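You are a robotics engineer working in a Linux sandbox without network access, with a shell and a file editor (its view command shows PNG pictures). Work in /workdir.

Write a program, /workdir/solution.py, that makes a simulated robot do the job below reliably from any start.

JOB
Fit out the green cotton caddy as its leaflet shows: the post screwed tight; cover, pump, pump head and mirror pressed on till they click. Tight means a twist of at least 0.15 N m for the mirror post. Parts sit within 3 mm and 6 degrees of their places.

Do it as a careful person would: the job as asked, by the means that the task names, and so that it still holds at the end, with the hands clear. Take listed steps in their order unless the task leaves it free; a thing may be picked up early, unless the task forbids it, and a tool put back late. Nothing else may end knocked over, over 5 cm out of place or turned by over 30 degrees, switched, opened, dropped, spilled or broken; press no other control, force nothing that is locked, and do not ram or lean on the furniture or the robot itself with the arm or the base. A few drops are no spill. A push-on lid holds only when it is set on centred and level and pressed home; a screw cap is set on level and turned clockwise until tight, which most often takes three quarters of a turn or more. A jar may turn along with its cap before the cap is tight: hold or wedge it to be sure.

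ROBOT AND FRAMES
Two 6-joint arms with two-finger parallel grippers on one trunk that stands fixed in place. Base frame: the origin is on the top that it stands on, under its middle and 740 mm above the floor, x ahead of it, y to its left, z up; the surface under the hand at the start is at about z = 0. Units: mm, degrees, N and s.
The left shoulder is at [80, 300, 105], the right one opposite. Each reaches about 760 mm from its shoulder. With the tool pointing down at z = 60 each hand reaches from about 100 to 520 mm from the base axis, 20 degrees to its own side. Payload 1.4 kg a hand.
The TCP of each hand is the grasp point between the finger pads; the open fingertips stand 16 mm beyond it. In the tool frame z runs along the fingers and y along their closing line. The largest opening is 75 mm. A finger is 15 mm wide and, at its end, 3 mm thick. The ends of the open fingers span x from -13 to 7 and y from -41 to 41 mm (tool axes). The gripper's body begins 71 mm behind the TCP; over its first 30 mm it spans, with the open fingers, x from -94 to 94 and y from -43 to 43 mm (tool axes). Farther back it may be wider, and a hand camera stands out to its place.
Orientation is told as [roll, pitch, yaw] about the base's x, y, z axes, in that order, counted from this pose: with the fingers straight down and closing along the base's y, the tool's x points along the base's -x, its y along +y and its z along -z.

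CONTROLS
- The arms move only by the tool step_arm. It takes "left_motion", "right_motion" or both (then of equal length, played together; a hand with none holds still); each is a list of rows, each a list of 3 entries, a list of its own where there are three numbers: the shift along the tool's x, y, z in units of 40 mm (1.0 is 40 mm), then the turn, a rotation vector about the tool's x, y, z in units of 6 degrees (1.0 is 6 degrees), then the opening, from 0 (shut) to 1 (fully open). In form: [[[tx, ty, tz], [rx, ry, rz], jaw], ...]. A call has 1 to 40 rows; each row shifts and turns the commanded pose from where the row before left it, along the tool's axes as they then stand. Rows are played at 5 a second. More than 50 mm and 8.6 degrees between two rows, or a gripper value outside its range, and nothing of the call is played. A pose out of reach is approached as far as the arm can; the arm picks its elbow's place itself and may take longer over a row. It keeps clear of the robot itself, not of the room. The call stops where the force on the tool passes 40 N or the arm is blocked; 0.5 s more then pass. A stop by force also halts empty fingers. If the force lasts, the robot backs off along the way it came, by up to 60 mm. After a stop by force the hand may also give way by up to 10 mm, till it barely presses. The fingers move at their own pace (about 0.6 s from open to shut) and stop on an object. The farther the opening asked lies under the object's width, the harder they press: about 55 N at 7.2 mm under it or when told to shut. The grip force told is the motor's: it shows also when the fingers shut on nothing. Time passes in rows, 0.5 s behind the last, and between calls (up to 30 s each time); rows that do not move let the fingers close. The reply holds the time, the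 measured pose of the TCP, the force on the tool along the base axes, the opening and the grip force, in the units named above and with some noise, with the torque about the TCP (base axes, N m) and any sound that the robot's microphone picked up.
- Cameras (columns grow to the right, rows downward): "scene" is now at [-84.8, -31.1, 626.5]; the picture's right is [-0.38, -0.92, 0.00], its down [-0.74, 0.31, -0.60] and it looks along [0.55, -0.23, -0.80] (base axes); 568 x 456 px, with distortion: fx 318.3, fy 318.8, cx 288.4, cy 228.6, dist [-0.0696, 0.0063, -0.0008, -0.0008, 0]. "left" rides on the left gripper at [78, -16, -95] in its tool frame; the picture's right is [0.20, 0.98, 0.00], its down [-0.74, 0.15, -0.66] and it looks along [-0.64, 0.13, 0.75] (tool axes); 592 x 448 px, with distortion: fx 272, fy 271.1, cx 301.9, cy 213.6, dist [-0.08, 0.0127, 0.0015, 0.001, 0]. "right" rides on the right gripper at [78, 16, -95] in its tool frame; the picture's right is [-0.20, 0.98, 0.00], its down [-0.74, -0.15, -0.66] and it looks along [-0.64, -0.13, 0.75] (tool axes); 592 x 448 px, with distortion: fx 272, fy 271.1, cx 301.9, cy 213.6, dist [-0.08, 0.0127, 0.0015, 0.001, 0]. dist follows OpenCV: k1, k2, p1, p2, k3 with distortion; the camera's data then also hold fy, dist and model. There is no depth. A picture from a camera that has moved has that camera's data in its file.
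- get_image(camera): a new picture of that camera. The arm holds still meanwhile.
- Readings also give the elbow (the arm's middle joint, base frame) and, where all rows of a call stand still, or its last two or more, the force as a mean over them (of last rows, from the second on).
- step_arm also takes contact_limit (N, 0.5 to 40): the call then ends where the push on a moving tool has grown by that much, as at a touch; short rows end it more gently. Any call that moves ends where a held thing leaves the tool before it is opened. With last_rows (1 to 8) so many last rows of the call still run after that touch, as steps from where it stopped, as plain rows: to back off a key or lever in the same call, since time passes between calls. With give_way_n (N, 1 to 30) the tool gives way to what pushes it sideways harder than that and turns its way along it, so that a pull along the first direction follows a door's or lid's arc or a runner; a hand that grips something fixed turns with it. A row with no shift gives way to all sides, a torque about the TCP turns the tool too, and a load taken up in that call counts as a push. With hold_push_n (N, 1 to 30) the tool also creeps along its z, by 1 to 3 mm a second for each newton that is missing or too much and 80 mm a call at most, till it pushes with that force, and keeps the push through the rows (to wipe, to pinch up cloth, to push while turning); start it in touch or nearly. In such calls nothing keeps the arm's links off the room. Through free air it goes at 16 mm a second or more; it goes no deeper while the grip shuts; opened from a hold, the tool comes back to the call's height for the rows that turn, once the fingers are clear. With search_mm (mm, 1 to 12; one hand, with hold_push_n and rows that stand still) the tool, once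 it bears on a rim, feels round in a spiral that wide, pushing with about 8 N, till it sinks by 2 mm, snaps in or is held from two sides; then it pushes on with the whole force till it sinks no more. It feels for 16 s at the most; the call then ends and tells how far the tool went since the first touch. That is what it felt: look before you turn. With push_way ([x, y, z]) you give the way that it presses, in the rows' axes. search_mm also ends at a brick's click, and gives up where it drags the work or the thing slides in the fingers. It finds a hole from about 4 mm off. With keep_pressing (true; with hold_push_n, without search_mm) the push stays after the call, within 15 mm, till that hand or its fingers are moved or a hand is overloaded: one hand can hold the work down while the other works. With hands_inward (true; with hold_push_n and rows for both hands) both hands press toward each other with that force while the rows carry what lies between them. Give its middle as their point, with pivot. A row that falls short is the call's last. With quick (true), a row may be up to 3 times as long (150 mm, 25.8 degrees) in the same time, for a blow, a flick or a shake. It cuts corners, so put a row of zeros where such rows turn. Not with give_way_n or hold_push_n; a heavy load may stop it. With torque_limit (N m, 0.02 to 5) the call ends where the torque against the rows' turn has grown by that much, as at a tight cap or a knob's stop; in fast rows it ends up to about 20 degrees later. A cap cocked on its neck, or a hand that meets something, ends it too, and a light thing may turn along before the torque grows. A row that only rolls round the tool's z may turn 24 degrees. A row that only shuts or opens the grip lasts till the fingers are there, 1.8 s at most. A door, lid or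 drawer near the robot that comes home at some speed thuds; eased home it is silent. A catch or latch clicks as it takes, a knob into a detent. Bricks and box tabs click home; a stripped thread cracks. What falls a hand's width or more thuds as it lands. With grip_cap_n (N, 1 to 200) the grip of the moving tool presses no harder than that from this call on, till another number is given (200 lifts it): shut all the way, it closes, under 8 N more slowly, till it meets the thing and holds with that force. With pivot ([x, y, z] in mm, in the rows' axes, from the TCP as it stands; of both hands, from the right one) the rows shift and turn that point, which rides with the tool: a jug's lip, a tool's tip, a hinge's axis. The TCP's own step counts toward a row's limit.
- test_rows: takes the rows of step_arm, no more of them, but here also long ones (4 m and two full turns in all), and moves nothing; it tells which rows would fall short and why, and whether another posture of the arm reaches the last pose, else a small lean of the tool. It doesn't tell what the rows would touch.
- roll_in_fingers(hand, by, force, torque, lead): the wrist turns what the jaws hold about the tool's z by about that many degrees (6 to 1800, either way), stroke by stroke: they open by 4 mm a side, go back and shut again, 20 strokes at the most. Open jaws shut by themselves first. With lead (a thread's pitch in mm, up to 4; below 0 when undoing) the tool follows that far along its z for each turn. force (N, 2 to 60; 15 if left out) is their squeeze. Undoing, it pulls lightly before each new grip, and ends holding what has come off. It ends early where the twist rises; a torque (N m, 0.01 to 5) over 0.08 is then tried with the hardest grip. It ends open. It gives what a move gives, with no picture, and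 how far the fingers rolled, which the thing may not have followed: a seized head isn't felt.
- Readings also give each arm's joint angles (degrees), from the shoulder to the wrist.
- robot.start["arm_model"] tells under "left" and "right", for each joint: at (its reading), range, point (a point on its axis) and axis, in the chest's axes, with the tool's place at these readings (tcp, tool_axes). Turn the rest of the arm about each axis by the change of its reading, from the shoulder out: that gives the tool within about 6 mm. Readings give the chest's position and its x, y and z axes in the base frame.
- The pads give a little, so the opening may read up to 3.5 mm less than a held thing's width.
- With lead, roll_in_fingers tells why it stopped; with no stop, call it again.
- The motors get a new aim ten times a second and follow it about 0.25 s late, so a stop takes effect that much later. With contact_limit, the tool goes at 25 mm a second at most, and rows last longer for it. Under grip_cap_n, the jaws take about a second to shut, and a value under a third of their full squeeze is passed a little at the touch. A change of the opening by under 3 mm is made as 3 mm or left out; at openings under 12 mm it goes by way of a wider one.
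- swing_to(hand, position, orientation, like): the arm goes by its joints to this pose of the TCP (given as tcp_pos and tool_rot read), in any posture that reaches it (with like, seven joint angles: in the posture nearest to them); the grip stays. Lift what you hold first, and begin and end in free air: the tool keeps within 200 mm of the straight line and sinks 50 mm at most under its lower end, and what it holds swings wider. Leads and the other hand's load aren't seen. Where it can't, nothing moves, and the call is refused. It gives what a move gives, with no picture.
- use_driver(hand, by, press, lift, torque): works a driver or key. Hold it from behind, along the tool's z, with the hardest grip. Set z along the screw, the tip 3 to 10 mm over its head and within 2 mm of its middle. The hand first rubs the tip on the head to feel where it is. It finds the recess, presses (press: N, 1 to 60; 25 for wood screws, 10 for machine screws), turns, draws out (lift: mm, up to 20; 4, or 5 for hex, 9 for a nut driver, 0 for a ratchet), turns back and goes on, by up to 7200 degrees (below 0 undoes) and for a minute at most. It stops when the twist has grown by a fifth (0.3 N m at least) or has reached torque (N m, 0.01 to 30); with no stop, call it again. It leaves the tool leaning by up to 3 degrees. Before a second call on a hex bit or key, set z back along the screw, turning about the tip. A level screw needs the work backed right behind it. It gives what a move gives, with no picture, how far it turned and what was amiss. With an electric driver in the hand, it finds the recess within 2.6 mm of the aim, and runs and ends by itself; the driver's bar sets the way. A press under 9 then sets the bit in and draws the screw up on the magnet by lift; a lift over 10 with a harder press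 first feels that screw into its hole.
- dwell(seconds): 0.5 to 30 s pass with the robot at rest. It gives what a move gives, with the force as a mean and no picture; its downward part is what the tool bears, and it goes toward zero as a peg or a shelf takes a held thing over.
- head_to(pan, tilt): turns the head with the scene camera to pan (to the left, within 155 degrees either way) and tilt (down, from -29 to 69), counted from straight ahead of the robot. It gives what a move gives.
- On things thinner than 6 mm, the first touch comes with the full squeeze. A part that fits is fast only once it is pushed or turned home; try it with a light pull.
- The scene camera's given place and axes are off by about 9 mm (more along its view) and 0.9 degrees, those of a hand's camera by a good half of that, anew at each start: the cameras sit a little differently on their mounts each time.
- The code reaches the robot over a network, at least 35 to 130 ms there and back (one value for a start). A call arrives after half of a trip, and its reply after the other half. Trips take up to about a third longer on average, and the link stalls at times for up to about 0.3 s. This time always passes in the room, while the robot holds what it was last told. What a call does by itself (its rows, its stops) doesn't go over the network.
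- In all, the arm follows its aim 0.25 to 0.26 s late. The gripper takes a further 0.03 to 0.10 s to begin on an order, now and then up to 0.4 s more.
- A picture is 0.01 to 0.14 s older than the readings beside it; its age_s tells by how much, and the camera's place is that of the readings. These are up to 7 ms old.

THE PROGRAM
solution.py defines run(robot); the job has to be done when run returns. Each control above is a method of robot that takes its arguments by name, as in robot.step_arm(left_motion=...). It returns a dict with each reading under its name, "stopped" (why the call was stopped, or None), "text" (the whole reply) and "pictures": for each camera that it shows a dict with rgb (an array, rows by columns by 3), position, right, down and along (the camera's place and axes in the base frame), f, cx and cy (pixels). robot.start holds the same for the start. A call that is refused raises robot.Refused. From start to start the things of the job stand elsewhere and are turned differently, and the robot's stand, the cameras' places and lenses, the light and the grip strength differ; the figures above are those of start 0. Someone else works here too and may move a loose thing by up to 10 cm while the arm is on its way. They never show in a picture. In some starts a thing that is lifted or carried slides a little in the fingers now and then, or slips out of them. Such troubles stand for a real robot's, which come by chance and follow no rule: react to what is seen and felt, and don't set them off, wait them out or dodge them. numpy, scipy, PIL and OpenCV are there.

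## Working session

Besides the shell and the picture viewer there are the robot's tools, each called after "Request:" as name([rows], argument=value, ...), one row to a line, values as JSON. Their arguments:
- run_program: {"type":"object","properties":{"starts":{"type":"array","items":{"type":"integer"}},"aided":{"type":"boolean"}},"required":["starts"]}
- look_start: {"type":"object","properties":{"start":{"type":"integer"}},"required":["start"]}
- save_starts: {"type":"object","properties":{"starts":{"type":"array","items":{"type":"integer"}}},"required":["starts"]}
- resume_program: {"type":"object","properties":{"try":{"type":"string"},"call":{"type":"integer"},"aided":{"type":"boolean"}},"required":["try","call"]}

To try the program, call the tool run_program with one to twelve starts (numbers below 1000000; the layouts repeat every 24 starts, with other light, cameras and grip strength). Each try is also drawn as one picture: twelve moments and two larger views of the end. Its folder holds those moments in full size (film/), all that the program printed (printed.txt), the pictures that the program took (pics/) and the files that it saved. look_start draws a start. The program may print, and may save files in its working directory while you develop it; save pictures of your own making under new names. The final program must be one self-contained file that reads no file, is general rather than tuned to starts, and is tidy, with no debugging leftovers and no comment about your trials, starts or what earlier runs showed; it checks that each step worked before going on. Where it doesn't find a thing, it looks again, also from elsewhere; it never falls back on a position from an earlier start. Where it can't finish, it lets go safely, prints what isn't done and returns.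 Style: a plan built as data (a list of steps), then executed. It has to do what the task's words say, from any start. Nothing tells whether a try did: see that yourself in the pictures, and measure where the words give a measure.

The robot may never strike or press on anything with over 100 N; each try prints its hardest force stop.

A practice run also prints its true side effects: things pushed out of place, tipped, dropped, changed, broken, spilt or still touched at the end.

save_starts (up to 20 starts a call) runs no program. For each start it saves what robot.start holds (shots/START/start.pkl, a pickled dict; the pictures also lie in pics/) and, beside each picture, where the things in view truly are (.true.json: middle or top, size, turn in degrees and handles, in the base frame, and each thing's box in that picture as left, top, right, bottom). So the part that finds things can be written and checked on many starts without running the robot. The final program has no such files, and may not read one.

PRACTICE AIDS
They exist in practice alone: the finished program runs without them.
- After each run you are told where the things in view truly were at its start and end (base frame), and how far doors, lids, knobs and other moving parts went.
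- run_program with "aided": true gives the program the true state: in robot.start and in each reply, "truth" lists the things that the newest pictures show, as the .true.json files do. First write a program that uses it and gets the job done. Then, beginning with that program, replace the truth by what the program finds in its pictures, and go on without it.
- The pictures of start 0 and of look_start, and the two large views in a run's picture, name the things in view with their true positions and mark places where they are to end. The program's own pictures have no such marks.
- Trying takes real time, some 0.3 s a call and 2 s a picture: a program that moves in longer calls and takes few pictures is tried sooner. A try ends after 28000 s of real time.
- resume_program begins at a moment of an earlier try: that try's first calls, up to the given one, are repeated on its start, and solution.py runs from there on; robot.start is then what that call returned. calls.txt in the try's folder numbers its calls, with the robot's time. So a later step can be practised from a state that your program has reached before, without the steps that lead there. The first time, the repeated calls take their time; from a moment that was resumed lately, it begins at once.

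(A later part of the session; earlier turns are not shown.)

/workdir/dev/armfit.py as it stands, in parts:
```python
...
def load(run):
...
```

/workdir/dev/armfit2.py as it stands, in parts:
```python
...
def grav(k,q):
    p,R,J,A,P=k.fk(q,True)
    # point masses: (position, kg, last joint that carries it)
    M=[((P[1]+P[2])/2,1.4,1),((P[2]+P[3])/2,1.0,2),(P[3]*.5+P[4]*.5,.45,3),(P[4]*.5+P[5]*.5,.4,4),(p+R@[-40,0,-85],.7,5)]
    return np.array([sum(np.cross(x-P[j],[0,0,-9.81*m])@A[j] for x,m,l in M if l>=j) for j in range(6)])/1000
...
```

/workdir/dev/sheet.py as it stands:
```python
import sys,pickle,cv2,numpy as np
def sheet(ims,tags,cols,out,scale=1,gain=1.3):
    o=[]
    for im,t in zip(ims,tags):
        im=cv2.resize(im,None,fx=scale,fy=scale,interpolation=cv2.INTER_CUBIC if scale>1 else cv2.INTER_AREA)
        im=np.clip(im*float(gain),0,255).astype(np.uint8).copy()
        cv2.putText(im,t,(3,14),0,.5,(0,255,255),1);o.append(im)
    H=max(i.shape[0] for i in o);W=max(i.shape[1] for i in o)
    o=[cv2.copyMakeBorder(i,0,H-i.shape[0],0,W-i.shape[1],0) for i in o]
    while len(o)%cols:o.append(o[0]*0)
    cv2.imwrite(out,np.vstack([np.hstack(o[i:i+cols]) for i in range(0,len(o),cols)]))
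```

```bash
mkdir -p /workdir/src && cd /workdir && cat > src/10_geom.py <<'E'
"""Fit out the cotton caddy as its leaflet shows.

The things are found by matching shape models to the pictures. Each arm is first calibrated against the caddy.
Then PLAN is worked off: a part is fetched, measured in the fingers, set in its place and checked there.
Lengths are in mm and angles in degrees; a pose is a 4 x 4 matrix.
"""
from collections import namedtuple
from itertools import product

import cv2
import numpy as np
from numpy.linalg import inv, norm
from scipy.optimize import least_squares
from scipy.spatial.transform import Rotation


class Trouble(Exception):
    """Something did not go as it should."""


# ---------------------------------------------------------------- poses

def pose(place=(0, 0, 0), turn=(0, 0, 0)):
    """The pose with this place and this rotation vector (or matrix); both may be stacks."""
    place, turn = np.asarray(place, float), np.asarray(turn, float)
    if turn.shape != (3, 3):
        turn = Rotation.from_rotvec(turn, degrees=True).as_matrix()
    result = np.zeros(np.broadcast_shapes(place.shape[:-1], turn.shape[:-2]) + (4, 4))
    result[..., :3, :3], result[..., :3, 3], result[..., 3, 3] = turn, place, 1
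    return result


def spin(axis, angle):
    """A turn about the x, y or z axis (0, 1, 2); the angle may be an array."""
    angle = np.radians(angle)
    result = np.tile(np.eye(4), np.shape(angle) + (1, 1))
    a, b = (axis + 1) % 3, (axis + 2) % 3
    result[..., a, a] = result[..., b, b] = np.cos(angle)
    result[..., b, a], result[..., a, b] = np.sin(angle), -np.sin(angle)
    return result


def twist(frame):
    """The place and the rotation vector of a pose, as six numbers."""
    return np.concatenate([frame[..., :3, 3], Rotation.from_matrix(frame[..., :3, :3]).as_rotvec(degrees=True)], -1)


def untwist(six):
    return pose(six[:3], six[3:])


def moved(frame, points):
    return points @ frame[:3, :3].T + frame[:3, 3]


def raised(frame, height):
    return pose((0, 0, height)) @ frame


def heading(frame):
    return np.degrees(np.arctan2(frame[1, 0], frame[0, 0]))


def lean(frame):
    """How far the z axis of a pose is from upright."""
    return np.degrees(np.arccos(np.clip(frame[2, 2], -1, 1)))


def wrap(angle, period=360):
    return (angle + period / 2) % period - period / 2


def unit(vectors):
    return vectors / (norm(vectors, axis=-1, keepdims=True) + 1e-9)


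def between(start, end, step=25, turn=6):
    """Poses on the straight way from start (left out) to end."""
    shift, angle = end[:3, 3] - start[:3, 3], twist(inv(start) @ end)[3:]
    count = int(max(1, np.ceil(norm(shift) / step), np.ceil(norm(angle) / turn)))
    return [pose(shift * k) @ start @ pose(turn=angle * k) for k in np.arange(1, count + 1) / count]


E
cat > src/20_shapes.py <<'E'
# ---------------------------------------------------------------- shapes

def compass(angles):
    return np.stack([np.cos(angles), np.sin(angles)], -1)


class Solid:
    """A convex piece between two level sections, each (z, half x, half y, corner radius, middle x, middle y).

    A bore is a hole, open at its top. rims tells whether the lower and the upper section show as edges.
    """
    AROUND = np.linspace(0, 2 * np.pi, 145) + 1e-4

    def __init__(self, low, high, paint, bore=False, rims=(True, True), frame=np.eye(4)):
        self.low, self.high = np.array(low, float), np.array(high, float)
        self.paint, self.bore, self.rims, self.frame = paint, bore, rims, frame
        caps = [[0, 0, -1, low[0]], [0, 0, 1, -high[0]]]
        self.planes = np.vstack([self.walls(self.AROUND[:-1:6]), caps]) @ inv(frame)
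        self.fine_walls = self.walls(self.AROUND)

    def points(self, angles, share):
        """The wall's points that face these ways, this share of the way up."""
        z, hx, hy, corner, x, y = self.low + share * (self.high - self.low)
        ways = compass(angles)
        flat = np.sign(ways) * [hx - corner, hy - corner] + corner * ways + [x, y]
        return np.c_[flat, np.full(len(flat), z)]

    def walls(self, angles):
        """The wall's tangent planes: a point lies outside where plane . (x, y, z, 1) > 0."""
        ways, low, high = compass(angles), self.points(angles, 0), self.points(angles, 1)
        normals = unit(np.c_[ways, -((high - low)[:, :2] * ways).sum(1) / (self.high[0] - self.low[0])])
        return np.c_[normals, -(normals * low).sum(1)]

    def ring(self, share, spacing):
        """Points evenly spread round a section, and the ways that they face."""
        line = self.points(self.AROUND, share)
        length = np.r_[0, np.cumsum(norm(np.diff(line, axis=0), axis=1))]
        count = max(12, int(length[-1] / spacing))
        at = (np.arange(count) + .5) / count * length[-1]
        return np.stack([np.interp(at, length, c) for c in line.T], 1), np.interp(at, length, self.AROUND)

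    def levels(self, spacing):
        count = max(1, round((self.high[0] - self.low[0]) / spacing))
        return (np.arange(count) + .5) / count

    def edges(self, eye, spacing):
        """The edges turned to the eye, as rows: point, way along, way out of the material, 1 on the outline."""
        eye = np.r_[moved(inv(self.frame), eye), 1]
        rows = [np.zeros((0, 10))]
        for share, cap_seen in ((0, eye[2] < self.low[0]), (1, eye[2] > self.high[0])):
            if not self.rims[share]:
                continue
            points, angles = self.ring(share, spacing)
            walls = self.walls(angles)
            facing = walls @ eye / norm(eye[:3] - points, axis=1)
            outline = ((facing > 0) != cap_seen) & (not self.bore)
            shown = (facing < -.25) | bool(share) if self.bore else (facing > 0) | cap_seen
            shown = shown & (outline | (abs(facing) > .12) | (facing > 0) & self.bore)
            outward = walls[:, :3] * (-1 if self.bore else 1) + [0, 0, 2 * share - 1]
            along = np.c_[compass(angles + np.pi / 2), 0 * angles]
            rows.append(np.c_[points, along, outward, outline][shown])
        facing = self.fine_walls @ eye
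        for k in np.flatnonzero(facing[1:] * facing[:-1] < 0) if not self.bore else ():
            angle = self.AROUND[k:k + 1] + np.diff(self.AROUND[:2]) * facing[k] / (facing[k] - facing[k + 1])
            low, high = self.points(angle, 0)[0], self.points(angle, 1)[0]
            for share in self.levels(spacing):
                rows.append([np.r_[low + share * (high - low), unit(high - low), self.fine_walls[k, :3], 1]])
        rows = np.vstack(rows)
        turn = self.frame[:3, :3].T
        return np.c_[moved(self.frame, rows[:, :3]), rows[:, 3:6] @ turn, rows[:, 6:9] @ turn, rows[:, 9]]

    def skin(self, spacing):
        """Points spread over the surface, as rows: point, normal."""
        rows = []
        for share in self.levels(spacing):
            points, angles = self.ring(share, spacing)
            rows.append(np.c_[points, self.walls(angles)[:, :3]])
        for share, section in enumerate((self.low, self.high)):
            middle, count = section[[4, 5, 0]], max(1, round(min(section[1:3]) / spacing))
            for scale in (np.arange(count) + .5) / count:
                points = middle + scale * (self.ring(share, spacing / scale)[0] - middle)
                rows.append(np.c_[points, np.tile([0, 0, 2 * share - 1], (len(points), 1))])
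        rows = np.vstack(rows)
        return np.c_[moved(self.frame, rows[:, :3]), rows[:, 3:] @ self.frame[:3, :3].T]


def drum(z0, z1, r0, paint, r1=None, at=(0, 0), **more):
    r1 = r1 or r0
    return Solid((z0, r0, r0, r0, *at), (z1, r1, r1, r1, *at), paint, **more)


def block(z0, z1, hx, hy, paint, corner=.5, at=(0, 0), **more):
    return Solid((z0, hx, hy, corner, *at), (z1, hx, hy, corner, *at), paint, **more)


def hidden(points, eye, planes):
    """Which points the solids with these planes (solids x planes x 4) hide from the eye."""
    if not len(planes):
        return np.zeros(len(points), bool)
    here = np.einsum('spk,nk->nsp', planes[..., :3], points, optimize=True) + planes[..., 3] + .35
    there = planes[..., :3] @ eye + planes[..., 3] + .35
    crossing = here / np.where(here == there, 1e-9, here - there)
    enter = np.where(here > 0, np.where(there > 0, 2, crossing), 0).max(2)
    leave = np.where((here <= 0) & (there > 0), crossing, 1).min(2)
    return (enter < leave).any(1)


class Shape:
    """A thing's solids, in its own frame: the origin is the middle of its foot, z is its axis."""

    def __init__(self, *solids):
        self.solids = solids
        self.planes = np.array([s.planes for s in solids if not s.bore])
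        self.opaque = self.planes[[s.paint != 'clear' for s in solids if not s.bore]]
        self.hull = np.vstack([moved(s.frame, s.ring(share, 6)[0]) for s in solids if not s.bore
                               for share in np.r_[0, s.levels(8), 1]])
        self.height, self.radius = self.hull[:, 2].max(), norm(self.hull[:, :2], axis=1).max()
        self.skins = [s.skin(max(4, self.radius / 7)) for s in solids]

    def in_sight(self, points, eye):
        """Which of its points the thing itself leaves in sight; those in a bore are seen through its mouth."""
        points = points.copy()
        for solid in self.solids:
            if solid.bore and eye[2] > solid.high[0]:
                rise = (solid.high[0] + .4 - points[:, 2:]) / (eye[2] - points[:, 2:] + 1e-9)
                mouth = points + (eye - points) * rise
                inside = (np.c_[points, np.ones(len(points))] @ solid.planes.T).max(1) < .1
                inside &= (np.c_[mouth, np.ones(len(points))] @ solid.planes[:-2].T).max(1) < .1
                points[inside] = mouth[inside]
        return ~hidden(points, eye, self.opaque)

    def edges(self, eye, spacing):
        """The edges in sight (rows as Solid.edges gives them) and the number of each one's solid."""
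        rows = [s.edges(eye, spacing) for s in self.solids]
        owners, rows = np.repeat(np.arange(len(rows)), [len(r) for r in rows]), np.vstack(rows)
        shown = self.in_sight(rows[:, :3], eye)
        beyond = rows[:, :3] + 1.5 * unit(rows[:, 6:9])
        rows[:, 9] *= ~hidden(beyond + unit(beyond - eye) * 300, eye, self.planes)
        return rows[shown], owners[shown]

    def faces(self, eye):
        """Points of the surface in sight, and the number of each one's solid."""
        rows = [skin[(unit(eye - skin[:, :3]) * skin[:, 3:]).sum(1) > (2 if s.bore else .3), :3]
                for s, skin in zip(self.solids, self.skins)]
        owners, points = np.repeat(np.arange(len(rows)), [len(r) for r in rows]), np.vstack(rows)
        shown = self.in_sight(points, eye)
        return points[shown], owners[shown]


def hand_shape(opening):
    """Both fingers, the gripper's body and the camera, in the tool's frame."""
    levels = [(-58, -92, 31), (-40, -60, 19.3), (-20, -35, 10.9), (0, -20.7, 5), (12, -11, 2.9), (16, -4, 2.6)]
    solids = []
    for side in (1, -1):
        cuts = [(z, (6.6 - back) / 2, thick / 2, .3, (6.6 + back) / 2, side * (opening + thick) / 2)
                for z, back, thick in levels]
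        solids += [Solid(a, b, 'black', rims=(False, b is cuts[-1])) for a, b in zip(cuts, cuts[1:])]
    return Shape(*solids)


E
cat > dev/dims.py <<'E'
DIM=dict(
 caddy=dict(H=17.1,W=43.,rc=13.,wh=16.3,fl=4.,tx=-97.,tr=29.8,px=-28.,pr=27.8,bx=34.,bw=20.8,hx=79.2,hy=-28.,hr=6.05,lx=114.2,lw=7.,lh=2.3,sx=99.5,sy=14.,sr=3.,sz=32.),
 dish=dict(r=26.,h=13.,ri=23.,fl=3.,hr=3.6),
 post=dict(fr=12.,fz=12.,sr=4.8,k0=68.,k1=87.,kr=11.,pr=3.,h=97.),
 bottle=dict(w=20.,rc=2.,z=58.,nr=10.5,h=69.,hr=5.),
 pot=dict(r=27.,z=30.,sr=24.5,h=40.,ri=22.),
 tube=dict(r=29.,h=78.,ri=27.,fl=3.),
 pads=dict(r=25.,h=30.),
 bundle=dict(r=19.5,br=20.5,b0=18.,b1=54.,h=72.),
 pump=dict(tr=2.,c0=40.,c1=54.,cr=14.5,nr=6.,n1=59.,sr=3.5,h=69.),
 cover=dict(r=27.,h=54.),
 head=dict(nr=8.5,z=10.,r=17.,h=21.),
 lid=dict(pr=26.,z0=7.,z1=13.,r=29.,kr=9.,h=28.),
 spatula=dict(w=6.2,t=1.6,z0=58.,z1=66.,z2=80.,pw=9.,tw=5.,h=88.),
 brush=dict(r=5.5,f0=60.,f1=76.,fr=6.5,r1=7.,zm=96.,rm=11.5,z2=103.,r2=9.5,r3=5.,h=107.),
 mirror=dict(sr=7.,z=17.,c=48.,r=32.,t=4.5,g=28.5),
)
def make(n,d):
    class D:pass
    g=D();g.__dict__.update(d);NO=(False,False)
    if n=='caddy':return Shape(block(0,g.H,135,g.W,'green',g.rc),drum(g.fl,g.H,g.tr,'green',at=(g.tx,0),bore=True),drum(g.fl,g.H,g.pr,'green',at=(g.px,0),bore=True),block(g.fl,g.H,g.bw,g.bw,'green',at=(g.bx,0),bore=True),
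        drum(g.fl,g.H,g.hr,'green',at=(g.hx,g.hy),bore=True,rims=(False,True)),block(g.fl,g.H,g.lw,g.lh,'green',at=(g.lx,g.hy),bore=True,rims=(False,True)),drum(g.H,g.sz,g.sr,'brass',at=(g.sx,g.sy)))
    if n=='dish':return Shape(drum(0,g.h,g.r,'pink'),drum(g.fl,g.h,g.ri,'pink',bore=True))
    if n=='post':return Shape(drum(0,g.fz,g.fr,'brass'),drum(g.fz,g.k0,g.sr,'brass'),drum(g.k0,g.k1,g.kr,'brass'),drum(g.k1,g.h,g.pr,'brass'))
    if n=='bottle':return Shape(block(0,g.z,g.w,g.w,'amber',g.rc),drum(g.z,g.h,g.nr,'amber'),drum(g.z,g.h,g.hr,'amber',bore=True,rims=(False,True)))
    if n=='pot':return Shape(drum(0,g.z,g.r,'wood'),drum(g.z,g.h,g.sr,'wood'),drum(3,g.h,g.ri,'wood',bore=True))
    if n=='tube':return Shape(drum(0,g.h,g.r,'clear'))
    if n=='pads':return Shape(drum(0,g.h,g.r,'cotton'))
    if n=='bundle':return Shape(drum(0,g.b0,g.r,'cotton',rims=(True,False)),drum(g.b0,g.b1,g.br,'blue'),drum(g.b1,g.h,g.r,'cotton',rims=(False,True)))
    if n=='pump':return Shape(drum(0,g.c0,g.tr,'white'),drum(g.c0,g.c1,g.cr,'white'),drum(g.c1,g.n1,g.nr,'white'),drum(g.n1,g.h,g.sr,'white'))
    if n=='cover':return Shape(drum(0,g.h,g.r,'clear'))
    if n=='head':return Shape(drum(0,g.z,g.nr,'black'),drum(g.z,g.h,g.r,'black'))
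    if n=='lid':return Shape(drum(0,g.z0,g.pr,'wood'),drum(g.z0,g.z1,g.r,'wood'),drum(g.z1,g.h,g.kr,'wood'))
    if n=='spatula':
        c=[(z,w,g.t,.5,0,0) for z,w in((0,g.w),(g.z0,g.w),(g.z1,g.pw),(g.z2,g.pw),(g.h,g.tw))]
        return Shape(*[Solid(a,b,'orange',rims=(a is c[0],b is c[-1])) for a,b in zip(c,c[1:])])
    if n=='brush':return Shape(drum(0,g.f0,g.r,'purple'),drum(g.f0,g.f1,g.fr,'brass'),drum(g.f1,g.zm,g.r1,'tan',g.rm,rims=NO),drum(g.zm,g.z2,g.rm,'tan',g.r2,rims=NO),drum(g.z2,g.h,g.r2,'tan',g.r3,rims=NO))
    if n=='mirror':
        F=pose((0,0,g.c))@spin(0,90)
        return Shape(drum(0,g.z,g.sr,'black',rims=(True,False)),drum(-g.t,g.t,g.r,'black',frame=F),drum(-g.t-.1,g.t+.1,g.g,'glass',frame=F))
NAMES={'caddy base':'caddy','ring dish':'dish','pad tube':'tube','bud pot':'pot','toner bottle':'bottle','cotton pad stack':'pads','cotton bud bundle':'bundle','tube lid':'lid','face brush':'brush','cream spatula':'spatula','mirror post':'post','toner pump':'pump','bud cover':'cover','pump head':'head','swivel mirror':'mirror'}
def true_poses(truth):
    o=[]
    for t in truth:
        if t['name'] in NAMES:
            n=NAMES[t['name']];o.append((n,pose((*t['centre'][:2],t['foot_top_z'][0]),(0,0,t['yaw']))))
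    return o
E
cat > dev/lib.py <<'E'
import glob,pickle,sys,time
for _f in sorted(glob.glob('/workdir/src/*.py'))+['/workdir/dev/dims.py']: exec(compile(open(_f).read(),_f,'exec'))
from sheet import sheet
np.set_printoptions(precision=2,suppress=True,linewidth=200)
E
cat > src/30_pictures.py <<'E'
# ---------------------------------------------------------------- pictures

TABLE = np.float32([140, 105, 75])
OPPONENT = np.float32([[.3, .59, .11], [.9, -.9, 0], [.35, .35, -.7]]).T
View = namedtuple('View', 'points pixels normals outline paints')
Match = namedtuple('Match', 'pose quality cover')


def sample(image, pixels):
    """The image's values at these pixels; zero outside it."""
    flat = pixels.reshape(-1, 2).astype(np.float32)
    padded = np.vstack([flat, np.zeros((512 - len(flat) % 512, 2), np.float32)]).reshape(-1, 512, 2)
    values = cv2.remap(image, padded, None, cv2.INTER_LINEAR).reshape((-1,) + image.shape[2:])
    return values[:len(flat)].reshape(pixels.shape[:-1] + image.shape[2:])


def blur(image, sigma):
    return cv2.GaussianBlur(image, (0, 0), sigma)


class Picture:
    """A picture, the pose of its camera and the solids known to stand in the way."""

    def __init__(self, data, camera, gain=None):
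        self.data, self.camera, self.blockers, self.maps = data, camera, np.zeros((0, 26, 4)), {}
        self.rgb = blur(data['rgb'].astype(np.float32), .6)
        self.gain = self.table_gain() if gain is None else gain
        self.rgb *= self.gain
        self.tone = self.rgb @ OPPONENT
        logs = np.log(blur(self.rgb, .6) + 6)
        self.hue = np.dstack([logs.mean(2), logs[..., 0] - logs[..., 1], logs[..., 2] - logs[..., 1]])
        gx, gy = (cv2.Sobel(self.tone, -1, k, 1 - k, scale=1 / 8) for k in (1, 0))
        xx, xy, yy = (gx * gx).sum(2), (gx * gy).sum(2), (gy * gy).sum(2)
        self.lines = np.dstack([xx - yy, 2 * xy]) / (blur(xx + yy, 1.2) * 1.5 + 9)[..., None]

    def table_gain(self):
        """The gains that give the table top its usual colour."""
        spots = np.mgrid[140:500:6, -400:240:6, 0:1].reshape(3, -1).T
        colours = sample(self.rgb, self.project(spots)) + 1
        red, green, blue = colours.T
        wooden = (red > 1.12 * green) & (green > 1.08 * blue) & (red < 1.7 * green) & (green < 1.9 * blue)
        if wooden.sum() < 100:
            raise Trouble('the table is not in the picture')
        return TABLE / np.median(colours[wooden], 0)

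    def project(self, points, frame=np.eye(4)):
        seen = moved(inv(self.camera) @ frame, points)
        x, y = np.moveaxis(seen[..., :2] / np.maximum(seen[..., 2:], 1), -1, 0)
        k1, k2, p1, p2 = self.data['dist'][:4]
        r2 = np.minimum(x * x + y * y, 3)
        scale = 1 + k1 * r2 + k2 * r2 * r2
        u = x * scale + 2 * p1 * x * y + p2 * (r2 + 2 * x * x)
        v = y * scale + 2 * p2 * x * y + p1 * (r2 + 2 * y * y)
        return np.stack([self.data['f'] * u + self.data['cx'], self.data['fy'] * v + self.data['cy']], -1)

    def eye(self, frame):
        return moved(inv(frame), self.camera[:3, 3])

    def unblocked(self, points, frame):
        """Which points of a thing at this pose are in the picture and behind no blocker."""
        pixels = self.project(points, frame)
        inside = ((pixels > 4) & (pixels < np.array(self.rgb.shape[1::-1]) - 5)).all(1)
        return inside & ~hidden(moved(frame, points), self.camera[:3, 3], self.blockers)

    def view(self, shape, frame, spacing=4):
        """The edges that a shape at this pose would show, about this many pixels apart."""
        eye = self.eye(frame)
        rows, owners = shape.edges(eye, max(1.5, spacing * norm(eye - [0, 0, shape.height / 2]) / self.data['f']))
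        points, sight = rows[:, :3], unit(rows[:, :3] - eye)
        across = unit(np.cross(rows[:, 3:6], sight))
        across *= np.sign((across * rows[:, 6:9]).sum(1, keepdims=True))
        pixels = self.project(points, frame)
        normals = unit(self.project(points + .1 * rows[:, 3:6], frame) - pixels)[:, ::-1] * [1, -1]
        normals *= np.sign(((self.project(points + .1 * across, frame) - pixels) * normals).sum(1, keepdims=True))
        return View(points, pixels, normals, rows[:, 9] > 0, np.array([s.paint for s in shape.solids])[owners])
E
cat > dev/t1.py <<'E'
from lib import *
V=pickle.load(open('dev/views.pkl','rb'));S=[v for v in V if v['tag']!='cal']
SH={n:make(n,d) for n,d in DIM.items()};ims=[]
for i in (3,13,25,29):
    v=S[i];t=time.time();p=Picture(v['pic'],v['T']);print(time.time()-t,p.gain)
    im=cv2.resize(np.clip(p.rgb[:260,:,::-1]*1.3,0,255).astype(np.uint8),None,fx=3,fy=3,interpolation=cv2.INTER_CUBIC)
    for n,T in true_poses(v['truth']):
        t=time.time();w=p.view(SH[n],T);dt=time.time()-t
        for u,nn,o in zip(w.pixels,w.normals,w.outline):
            if abs(u).max()<1000:
                c=(u+.5)*3;cv2.line(im,tuple(c.astype(int)),tuple((c+nn*3).astype(int)),(0,0,255) if o else (255,255,0))
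    ims.append(im[::-1,::-1].copy())
print(dt)
sheet(ims[:2],['']*4,1,'v/a.png',1,1);sheet(ims[2:],['']*4,1,'v/b.png',1,1)
E
python dev/t1.py
```

```text
0.0969996452331543 [2.2  2.   1.96]
0.046121835708618164 [1.62 1.47 1.44]
0.0350341796875 [1.39 1.26 1.23]
0.03214454650878906 [1.67 1.53 1.48]
0.0036106109619140625
```

View /workdir/v/a.png

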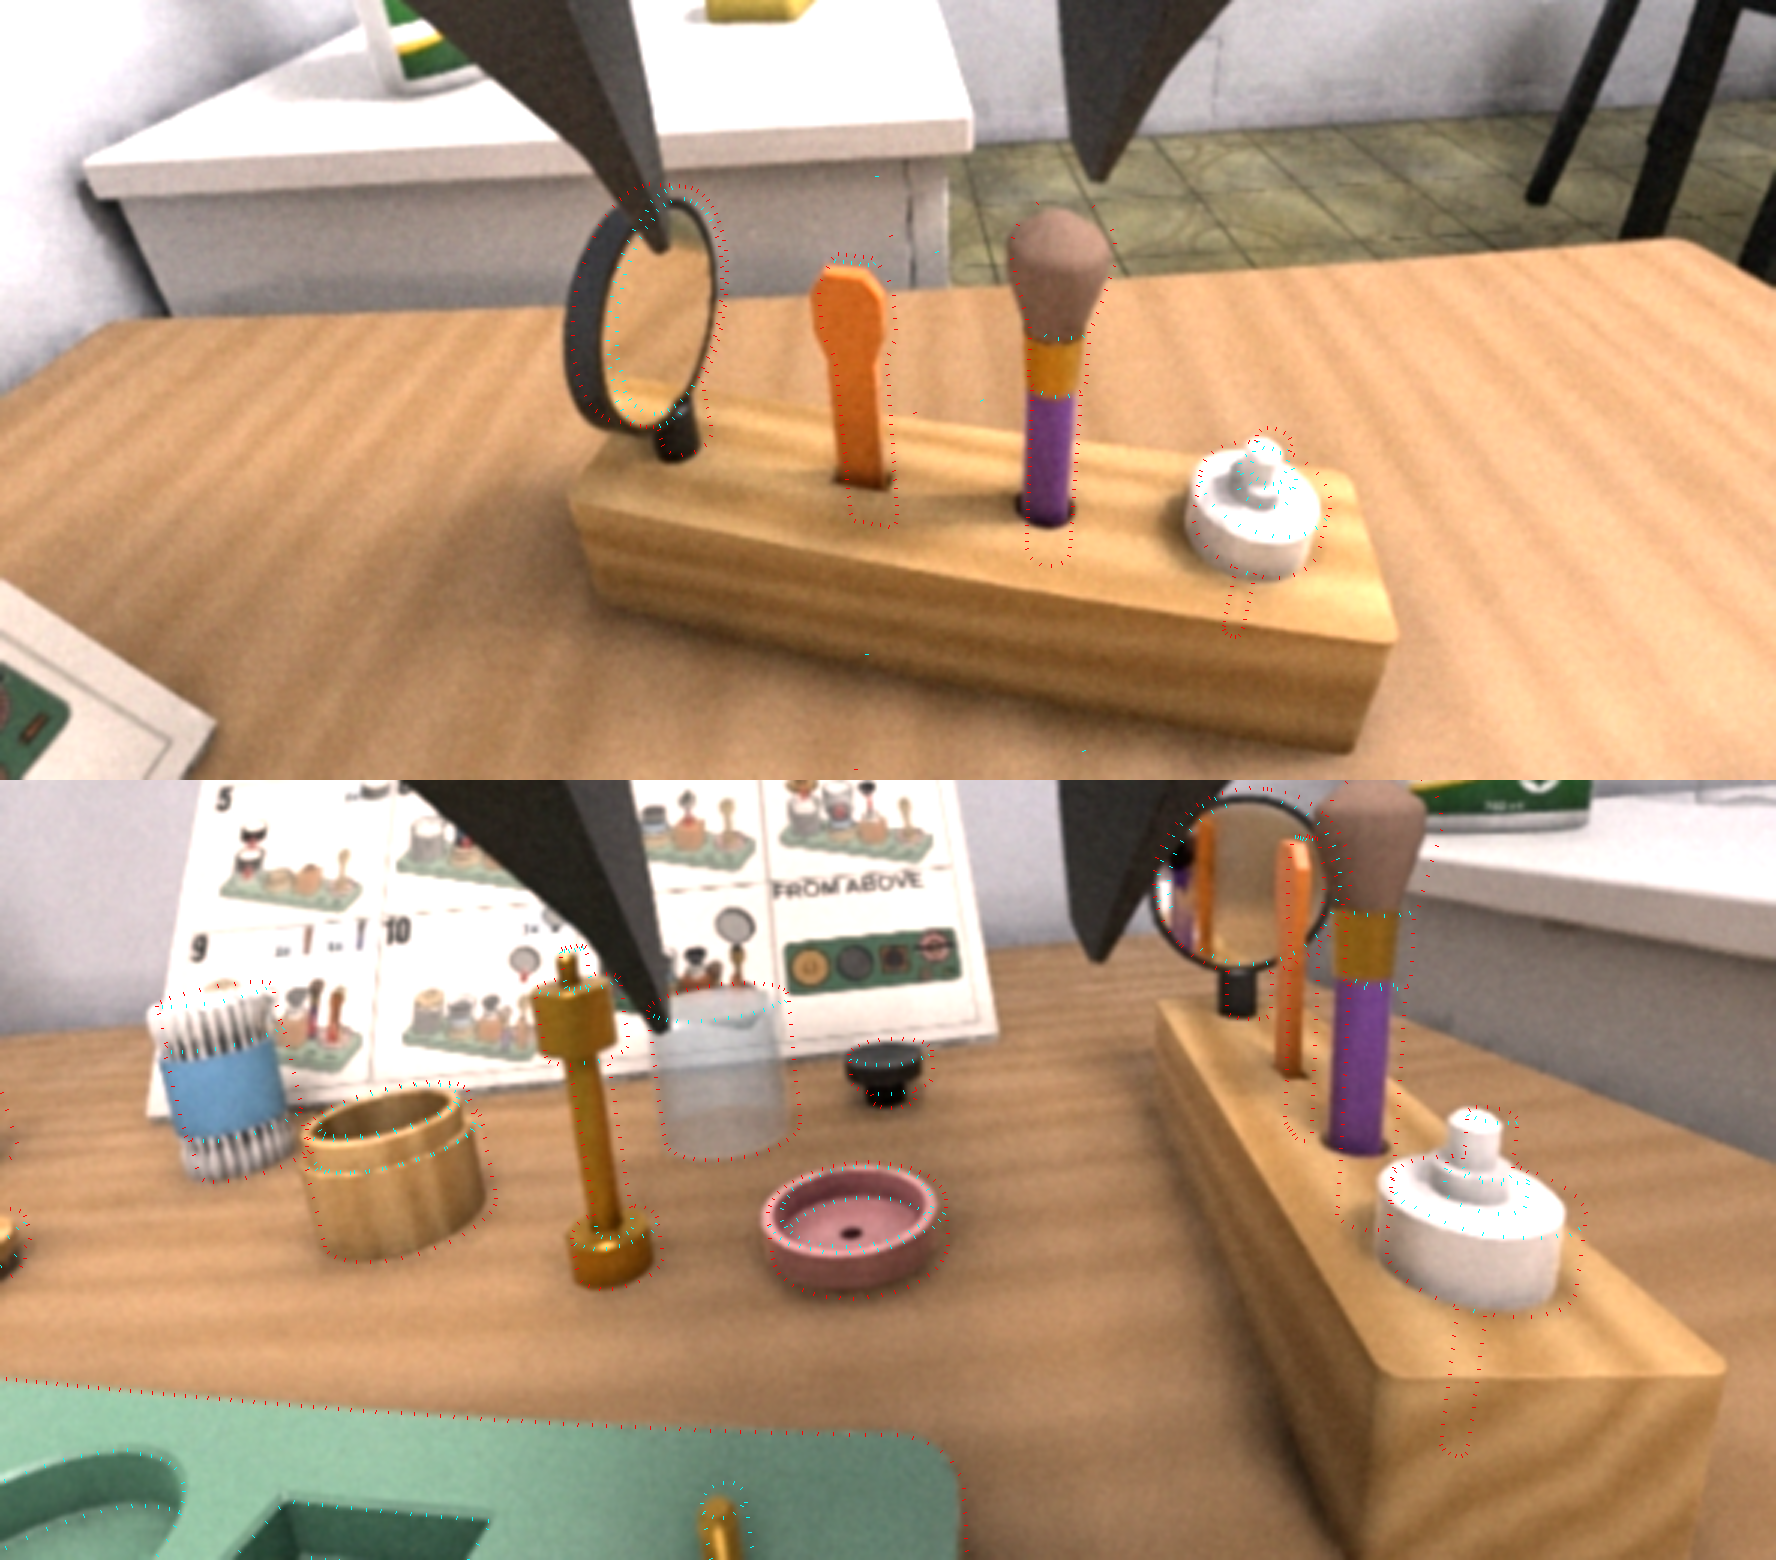

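```bash
cd /workdir && cat > dev/t1.py <<'E'
from lib import *
V=pickle.load(open('dev/views.pkl','rb'))
SH={n:make(n,d) for n,d in DIM.items()};C={}
HAND=hand_shape(75)
RACK=block(0,44,2000,2000,'wood')
for v in V[::3]:
    try:p=Picture(v['pic'],v['T'])
    except Trouble: continue
    tp=true_poses(v['truth']);tool=v['T']@inv(v['M'])
    for n,T in tp:
        p.blockers=np.vstack([HAND.planes@inv(tool)]+[SH[m].planes@inv(U) for m,U in tp if U is not T])
        P,o=SH[n].faces(p.eye(T));ok=p.unblocked(P,T)&(moved(T,P)[:,2]>(46 if T[2,3]>1 else 0))
        if norm(p.eye(T))>400: continue
        h=sample(p.hue,p.project(P,T))
        for k,s in enumerate(SH[n].solids):
            if (ok&(o==k)).sum()>2:C.setdefault((s.paint,n),[]).append(h[ok&(o==k)])
    sp=np.mgrid[140:500:20,-400:240:20,0:1].reshape(3,-1).T;ok=p.unblocked(sp,np.eye(4));C.setdefault(('table',''),[]).append(sample(p.hue,p.project(sp[ok])))
    P,o=HAND.faces(p.eye(tool));C.setdefault(('black','hand'),[]).append(sample(p.hue,p.project(P,tool))[::5])
for k in sorted(C):
    a=np.vstack(C[k]);print(k,len(a),*[np.percentile(a[:,i],[10,25,50,75,90]) for i in range(3)])
E
python dev/t1.py
```

```text
('amber', 'bottle') 3783 [3.73 3.9  4.11 4.42 4.59] [0.37 0.51 0.59 0.63 0.66] [-1.02 -0.92 -0.74 -0.49 -0.36]
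('black', 'hand') 865 [3.49 3.64 3.78 3.99 4.33] [0.05 0.08 0.11 0.15 0.21] [-0.24 -0.15 -0.09 -0.04 -0.01]
('black', 'head') 3230 [3.38 3.81 3.97 4.05 4.2 ] [0.02 0.04 0.07 0.2  0.26] [-0.29 -0.18 -0.02  0.01  0.02]
('black', 'mirror') 1976 [3.72 4.06 4.51 4.71 4.8 ] [0.06 0.16 0.27 0.29 0.31] [-0.47 -0.39 -0.35 -0.19 -0.03]
('blue', 'bundle') 2503 [4.27 4.36 4.49 4.65 4.76] [-0.3  -0.28 -0.25 -0.13 -0.01] [0.02 0.09 0.14 0.17 0.19]
('brass', 'brush') 107 [3.93 4.   4.1  4.22 4.45] [0.37 0.44 0.47 0.49 0.51] [-1.41 -1.28 -1.07 -0.62 -0.31]
('brass', 'caddy') 1266 [4.43 4.58 4.67 4.79 4.87] [-0.16 -0.11 -0.    0.18  0.25] [-0.69 -0.53 -0.31 -0.23 -0.2 ]
('brass', 'post') 4735 [3.75 3.91 4.08 4.32 4.57] [0.29 0.33 0.4  0.49 0.53] [-1.52 -1.33 -1.07 -0.79 -0.51]
('clear', 'cover') 8971 [4.61 4.69 4.79 4.96 5.08] [0.03 0.06 0.11 0.16 0.19] [-0.18 -0.13 -0.08 -0.03 -0.01]
('clear', 'tube') 18486 [4.65 4.71 4.77 4.82 4.88] [0.09 0.11 0.14 0.18 0.21] [-0.21 -0.17 -0.12 -0.08 -0.06]
('cotton', 'bundle') 3759 [4.35 4.58 4.89 5.09 5.21] [0.06 0.07 0.08 0.11 0.14] [-0.11 -0.07 -0.05 -0.03 -0.02]
('cotton', 'pads') 8839 [4.75 4.99 5.27 5.41 5.48] [0.07 0.07 0.08 0.09 0.11] [-0.07 -0.05 -0.03 -0.02 -0.02]
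('glass', 'mirror') 1146 [4.26 4.53 4.67 4.76 4.83] [0.09 0.27 0.28 0.3  0.31] [-0.49 -0.41 -0.37 -0.33 -0.2 ]
('green', 'caddy') 3585 [4.2  4.46 4.72 4.85 4.91] [-0.27 -0.24 -0.22 -0.2  -0.13] [-0.25 -0.18 -0.17 -0.16 -0.15]
('orange', 'spatula') 626 [4.06 4.2  4.3  4.47 4.73] [0.38 0.54 0.62 0.65 0.67] [-1.04 -0.95 -0.84 -0.62 -0.43]
('pink', 'dish') 8459 [4.34 4.57 4.85 4.99 5.1 ] [0.34 0.37 0.4  0.42 0.47] [-0.15 -0.05 -0.01  0.    0.01]
('purple', 'brush') 294 [4.06 4.17 4.27 4.39 4.59] [0.34 0.46 0.51 0.53 0.55] [-0.01  0.35  0.5   0.56  0.58]
('table', '') 25301 [4.37 4.57 4.69 4.78 4.84] [0.25 0.27 0.28 0.29 0.3 ] [-0.36 -0.34 -0.32 -0.3  -0.28]
('tan', 'brush') 316 [4.12 4.27 4.49 4.66 4.77] [0.2  0.24 0.27 0.3  0.33] [-0.32 -0.23 -0.18 -0.15 -0.12]
('white', 'pump') 623 [4.74 4.88 5.02 5.16 5.3 ] [0.07 0.08 0.09 0.14 0.17] [-0.14 -0.09 -0.04 -0.02 -0.01]
('wood', 'lid') 8834 [4.32 4.63 4.81 4.92 5.01] [0.26 0.27 0.29 0.3  0.32] [-0.48 -0.45 -0.42 -0.39 -0.37]
('wood', 'pot') 15125 [3.71 3.97 4.22 4.48 4.68] [0.27 0.29 0.31 0.34 0.37] [-0.61 -0.54 -0.48 -0.43 -0.38]
```

```bash
cd /workdir && python - <<'E'
import re
s=open('src/30_pictures.py').read()
s=s.replace("TABLE = np.float32([140, 105, 75])\n","""TABLE = np.float32([131, 107, 78])
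# The ranges of log brightness, log red / green and log blue / green, where the table has the colour TABLE.
PAINTS = {
    'green': ((3.7, 5.3), (-.45, -.18), (-.28, -.06)),
    'pink': ((4.2, 5.4), (.22, .48), (-.07, .12)),
    'brass': ((3.5, 5.0), (.2, .55), (-2.2, -.58)),
    'amber': ((3.5, 4.9), (.38, .75), (-1.3, -.36)),
    'orange': ((3.8, 5.0), (.38, .75), (-1.3, -.44)),
    'wood': ((3.6, 5.3), (.17, .33), (-.65, -.38)),
    'clear': ((4.4, 5.4), (-.06, .11), (-.15, .1)),
    'cotton': ((4.7, 6.0), (-.05, .05), (-.05, .07)),
    'white': ((4.6, 6.0), (-.05, .06), (-.07, .07)),
    'blue': ((4.1, 5.1), (-.5, -.15), (.08, .35)),
    'purple': ((3.7, 4.7), (.22, .6), (.1, .8)),
    'tan': ((4.1, 5.0), (.13, .26), (-.19, -.06)),
    'black': ((2.5, 4.15), (-.1, .1), (-.14, .15)),
    'teal': ((3.3, 5.0), (-2.5, -.6), (-.15, .2)),
}
""")
s=s.replace("View = namedtuple('View', 'points pixels normals outline paints')\nMatch = namedtuple('Match', 'pose quality cover')","Edges = namedtuple('Edges', 'points pixels normals outline paints')\nMatch = namedtuple('Match', 'pose edges colour seen')")
s=s[:s.index("    def view(")]+'''    def edges(self, shape, frame, spacing=4):
        """The edges that a shape at this pose would show, about this many pixels apart."""
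        eye = self.eye(frame)
        rows, owners = shape.edges(eye, max(1.5, spacing * norm(eye - [0, 0, shape.height / 2]) / self.data['f']))
        points = rows[:, :3]
        across = unit(np.cross(rows[:, 3:6], points - eye))
        across *= np.sign((across * rows[:, 6:9]).sum(1, keepdims=True))
        pixels = self.project(points, frame)
        normals = unit(self.project(points + .1 * rows[:, 3:6], frame) - pixels)[:, ::-1] * [1, -1]
        normals *= np.sign(((self.project(points + .1 * across, frame) - pixels) * normals).sum(1, keepdims=True))
        return Edges(points, pixels, normals, rows[:, 9] > 0, shape.paints[owners])

    def faces(self, shape, frame):
        """Points of the painted faces that a shape at this pose would show, and their paints."""
        points, owners = shape.faces(self.eye(frame))
        painted = np.isin(shape.paints[owners], list(PAINTS))
        return points[painted], shape.paints[owners][painted]

    def map(self, name, sigma=0):
        """The directions of the edges ('lines') or how well each pixel fits a paint, blurred by sigma."""
        if (name, sigma) not in self.maps:
            if sigma:
                image = blur(self.map(name), sigma)
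            elif name == 'lines':
                image = self.lines
            else:
                low, high = np.float32(PAINTS[name]).T
                off = np.maximum(0, np.maximum(low - self.hue, self.hue - high)) / np.float32([.15, .03, .035])
                image = np.exp(-.5 * (off * off).sum(2))
            self.maps[name, sigma] = image
        return self.maps[name, sigma]

    def painted(self, pixels, paints, sigma=0):
        """How well these pixels fit their paints; the last axis but one runs over the paints."""
        values = np.zeros(pixels.shape[:-1])
        for paint in set(paints) & set(PAINTS):
            values[..., paints == paint] = sample(self.map(paint, sigma), pixels[..., paints == paint, :])
        return values

    def score(self, edges, edge_pixels, face_pixels, paints, sigma):
        """How well the picture shows a thing whose edges and faces fall on these pixels; both may be stacks."""
        nx, ny = edges.normals.T
        lines = (sample(self.map('lines', sigma), edge_pixels) * np.c_[nx * nx - ny * ny, 2 * nx * ny]).sum(-1)
        outside = (edge_pixels + (2 + sigma) * edges.normals)[..., edges.outline, :]
        colour = mean(self.painted(face_pixels, paints, sigma / 2))
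        spill = mean(self.painted(outside, edges.paints[edges.outline], sigma / 2))
        return (1 + sigma / 2) * mean(lines) + .7 * (colour - .7 * spill)

    def peaks(self, edges, reach):
        """Where each edge point's normal crosses edges of the picture: their offsets and strengths."""
        offsets = np.arange(-reach - 1, reach + 1.1, .5)
        line = edges.pixels + offsets[:, None, None] * edges.normals
        tone = sum(sample(self.tone, line + k * edges.normals[:, ::-1] * [1, -1]) for k in (-1.2, 0, 1.2)) / 3
        slope = norm(tone[2:] - tone[:-2], axis=2)
        before, here, after = slope[:-2], slope[1:-1], slope[2:]
        place = offsets[2:-2, None] + .25 * (before - after) / np.minimum(before - 2 * here + after, -1e-6)
        strength = (here >= before) & (here > after)
        strength = strength * here ** 2 / (here ** 2 + 9 + .05 * slope.max(0) ** 2)
        inside = self.painted(line[2:-2] - 2 * edges.normals, edges.paints)
        plain = ~edges.outline | (edges.paints == 'clear')
        return np.clip(place, -50, 50), strength * np.where(plain, 1, .35 + .65 * inside)


def mean(values):
    return values.sum(-1) / max(1, values.shape[-1])


def keep(edges, which):
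    return Edges(*(column[which] for column in edges))


class Fit:
    """Fits the pose of a shape to pictures, starting from a guess with this spread (shifts, then turns).

    The spread counts along the axes and about the origin of the pose 'about'.
    """

    def __init__(self, pictures, shape, guess, spread, about=None, floor=-1):
        self.pictures, self.shape, self.floor = pictures, shape, floor
        self.about = guess if about is None else about
        self.local = inv(self.about) @ guess
        self.basis = np.diag(spread)[np.flatnonzero(spread)]
        self.state = np.zeros(len(self.basis))

    def pose(self, change=0):
        return self.about @ untwist((self.state + change) @ self.basis) @ self.local

    def shown(self, picture, points):
        return picture.unblocked(points, self.pose()) & (moved(self.pose(), points)[:, 2] > self.floor)

    def edges(self, picture, spacing):
        edges = picture.edges(self.shape, self.pose(), spacing)
        return keep(edges, self.shown(picture, edges.points))

    def faces(self, picture):
        points, paints = picture.faces(self.shape, self.pose())
        shown = self.shown(picture, points)
        return points[shown], paints[shown]

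    def motion(self, picture, points):
        """The points' pixels, and how they move with each number of the state."""
        pixels = picture.project(points, self.pose())
        return pixels, np.array([picture.project(points, self.pose(change)) - pixels
                                 for change in np.eye(len(self.state)) * .01]) * 100

    def search(self, rounds=((1.2, 3), (.6, 2), (.3, 1.3), (.15, 1))):
        """Tries many poses in a narrowing cloud."""
        random = np.random.default_rng(0)
        count = len(self.state)
        cloud = np.eye(count)
        for number, (width, sigma) in enumerate(rounds):
            changes = random.multivariate_normal(np.zeros(count), cloud * width ** 2, 300 * count)
            changes[0] = 0
            score = -.01 * ((self.state + changes) ** 2).sum(1)
            for picture in self.pictures:
                edges, (points, paints) = self.edges(picture, 7), self.faces(picture)
                step = 1 + len(points) // 80
                pixels = [at + np.tensordot(changes, motion, 1) for at, motion in
                          (self.motion(picture, edges.points), self.motion(picture, points[::step]))]
                score += picture.score(edges, *pixels, paints[::step], sigma)
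            best = changes[np.argsort(-score)[:8 * count]]
            self.state = self.state + best[0]
            cloud = (best - best[0]).T @ (best - best[0]) / len(best) / width ** 2 * 4 + .01 * np.eye(count)
        return self

    def refine(self, passes=((2, 1.5, 1.2), (1, .8, .6, .6))):
        """Draws the shape's edges on to those of the pictures."""
        for sigmas in passes:
            place, strength, rates = [], [], []
            for picture in self.pictures:
                edges = self.edges(picture, 3)
                found = picture.peaks(edges, 5)
                place.append(found[0])
                strength.append(found[1])
                rates.append((self.motion(picture, edges.points)[1] * edges.normals).sum(2))
            place, strength, rates = np.hstack(place), np.hstack(strength), np.hstack(rates)
            change = np.zeros(len(self.state))
            for sigma in sigmas:
                pull = strength * np.exp(-.5 * ((place - change @ rates) / sigma) ** 2)
                total = pull.sum(0) + .15
                stiffness = (rates * pull.sum(0) / total) @ rates.T + np.eye(len(change))
                change = np.linalg.solve(stiffness, rates @ ((pull * place).sum(0) / total) - self.state)
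            self.state = self.state + change
        agreed = (strength * np.exp(-.5 * ((place - change @ rates) / .9) ** 2)).max(0)
        colours = [picture.painted(picture.project(points, self.pose()), paints)
                   for picture in self.pictures for points, paints in [self.faces(picture)]]
        return Match(self.pose(), mean(agreed), mean(np.hstack(colours)), len(agreed))


def candidates(picture, shape, level, area, turns=(0,), step=4, count=4):
    """The upright poses at this level and within this area (x0, x1, y0, y1) that best fit the picture."""
    tile = np.mgrid[-10:10, -10:10, 0:1].reshape(3, -1).T * step + [step / 2, step / 2, 0]
    rows = []
    for x, y, turn in product(np.arange(area[0] + 10 * step, area[1] + 10 * step, 20 * step),
                              np.arange(area[2] + 10 * step, area[3] + 10 * step, 20 * step), turns):
        middle = pose((x, y, 0))
        frame = pose((0, 0, level), (0, 0, turn))
        edges, (points, paints) = picture.edges(shape, middle @ frame, 5), picture.faces(shape, middle @ frame)
        skip = 1 + len(points) // 40
        pixels = [picture.project(moved(frame, p) + tile[:, None], middle) for p in (edges.points, points[::skip])]
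        rows.append(np.c_[picture.score(edges, *pixels, paints[::skip], step / 4), tile[:, :2] + [x, y],
                          np.full(len(tile), turn)])
    rows = np.vstack(rows)
    rows = rows[(rows[:, 1] < area[1]) & (rows[:, 2] < area[3])]
    found = []
    while len(rows) and len(found) < count:
        score, x, y, turn = rows[np.argmax(rows[:, 0])]
        found.append((score, pose((x, y, level), (0, 0, turn))))
        rows = rows[norm(rows[:, 1:3] - [x, y], axis=1) > 20]
    return found


'''
open('src/30_pictures.py','w').write(s)
s=open('src/20_shapes.py').read()
s=s.replace("        self.solids = solids\n","        self.solids, self.paints = solids, np.array([s.paint for s in solids])\n")
open('src/20_shapes.py','w').write(s)
s=open('dev/dims.py').read()
s=s.replace("drum(-g.t-.1,g.t+.1,g.g,'glass',frame=F)","drum(-g.t-.5,g.t+.5,g.g,'glass',frame=F)")
open('dev/dims.py','w').write(s)
E
cat >> dev/lib.py <<'E'
def camT(d):
    u,_,v=np.linalg.svd(np.array([d['right'],d['down'],d['along']]).T);return pose(d['position'],u@v)
def draw(p,items,scale=3,pad=25,size=None):
    im=cv2.resize(np.clip(p.rgb[:,:,::-1]*1.15,0,255).astype(np.uint8),None,fx=scale,fy=scale,interpolation=cv2.INTER_CUBIC);U=[]
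    for sh,T in items:
        w=p.edges(sh,T);ok=p.unblocked(w.points,T);U.append(w.pixels[ok])
        for u,o in zip(w.pixels[ok],w.outline[ok]):cv2.circle(im,tuple(((u+.5)*scale).astype(int)),1,(0,0,255) if o else (255,255,0),-1)
    U=np.vstack(U)
    if len(U) and pad:
        a=np.maximum(0,(U.min(0)-pad)*scale).astype(int);b=((U.max(0)+pad)*scale).astype(int);im=im[a[1]:b[1],a[0]:b[0]]
    if size:
        k=size/max(im.shape[:2]);im=cv2.resize(im,None,fx=k,fy=k,interpolation=cv2.INTER_AREA)
    return im[::-1,::-1].copy() if p.rgb.shape[1]==592 else im
E
cat > dev/t2.py <<'E'
from lib import *
V=pickle.load(open('dev/views.pkl','rb'))
SH={n:make(n,d) for n,d in DIM.items()};HAND=hand_shape(75);rng=np.random.default_rng(0);R={};t0=time.time();CE=[]
for v in V[:265:4]:
    try:p=Picture(v['pic'],v['T'])
    except Trouble: continue
    tp=true_poses(v['truth']);tool=v['T']@inv(v['M'])
    for n,T in tp:
        p.blockers=np.vstack([HAND.planes@inv(tool)]+[SH[m].opaque@inv(U) for m,U in tp if U is not T])
        e=p.edges(SH[n],T)
        if norm(p.eye(T))>380 or p.unblocked(e.points,T).mean()<.6: continue
        if n=='caddy':
            G=p.camera@untwist(rng.normal(0,1,6)*[5,5,5,1.5,1.5,1.5])@inv(p.camera)@T
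            m=Fit([p],SH[n],G,[6,6,6,2,2,2],p.camera).search().refine();CE.append(np.r_[twist(inv(T)@m.pose),m[1:]]);continue
        G=T@untwist(rng.normal(0,1,6)*[4,4,0,0,0,5]);sq=n in('bottle','mirror','spatula')
        m=Fit([p],SH[n],G,[5,5,0,0,0,8*sq],floor=45 if T[2,3]>1 else -1).search().refine()
        d=m.pose[:2,3]-T[:2,3];u=unit(T[:2,3]-p.camera[:2,3])
        R.setdefault(n,[]).append([d@u,d[0]*u[1]-d[1]*u[0],twist(inv(T)@m.pose)[5]*sq,*m[1:]])
print(time.time()-t0)
for n,r in R.items():
    r=np.array(r);print('%8s'%n,len(r),'med',np.median(r,0),'sd',np.median(abs(r-np.median(r,0)),0)[:3]*1.48,'out',(norm(r[:,:2],axis=1)>2.5).sum(),'minq',r[:,3:5].min(0))
CE=np.array(CE);print(len(CE),np.median(CE,0),np.std(CE,0),abs(CE).max(0))
E
python dev/t2.py
```

```text
52.04130983352661
    dish 28 med [ -1.21  -0.02   0.     0.64   0.88 119.  ] sd [0.69 0.4  0.  ] out 1 minq [0.59 0.84]
     pot 28 med [ -0.96  -0.45   0.     0.55   0.92 165.  ] sd [0.93 0.56 0.  ] out 5 minq [0.44 0.41]
    post 16 med [ -0.35  -0.64   0.     0.66   0.94 136.  ] sd [0.57 0.35 0.  ] out 1 minq [0.55 0.8 ]
   cover 10 med [-0.77 -0.85  0.    0.49  0.96 90.5 ] sd [1.38 0.36 0.  ] out 3 minq [0.46 0.86]
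    head 19 med [-0.6  -0.36  0.    0.58  0.75 51.  ] sd [1.36 0.58 0.  ] out 1 minq [0.5  0.65]
    tube 21 med [ -0.84  -0.19   0.     0.53   0.91 128.  ] sd [1.51 1.01 0.  ] out 4 minq [0.31 0.59]
     lid 20 med [ -2.2   -0.11   0.     0.6    0.92 119.  ] sd [0.94 0.6  0.  ] out 9 minq [0.44 0.37]
    pads 15 med [-3.4  -0.6   0.    0.69  0.95 79.  ] sd [1.21 0.66 0.  ] out 12 minq [0.55 0.78]
  bundle 11 med [ -0.55  -1.01   0.     0.51   0.8  123.  ] sd [1.06 0.39 0.  ] out 2 minq [0.45 0.73]
  bottle 5 med [ -3.21  -1.38  -2.95   0.57   0.85 108.  ] sd [1.24 1.5  1.02] out 4 minq [0.52 0.78]
 spatula 2 med [-2.69 -1.87  0.2   0.74  0.98 62.5 ] sd [0.59 1.75 2.55] out 1 minq [0.72 0.98]
  mirror 3 med [ -1.88  -1.1    1.28   0.53   0.32 164.  ] sd [1.56 1.32 0.92] out 1 minq [0.43 0.2 ]
   brush 4 med [ 1.12 -1.67  0.    0.71  0.86 59.5 ] sd [0.44 0.28 0.  ] out 1 minq [0.68 0.81]
    pump 2 med [-1.18 -1.47  0.    0.68  0.88 72.5 ] sd [0.8  0.68 0.  ] out 0 minq [0.67 0.87]
61 [  0.18   0.23  -0.95   0.28  -0.1   -0.03   0.82   0.71 433.  ] [ 0.7   0.54  0.49  0.31  0.22  0.13  0.03  0.09 88.34] [  2.06   1.65   2.53   0.93   0.6    0.41   0.87   1.   707.  ]
```

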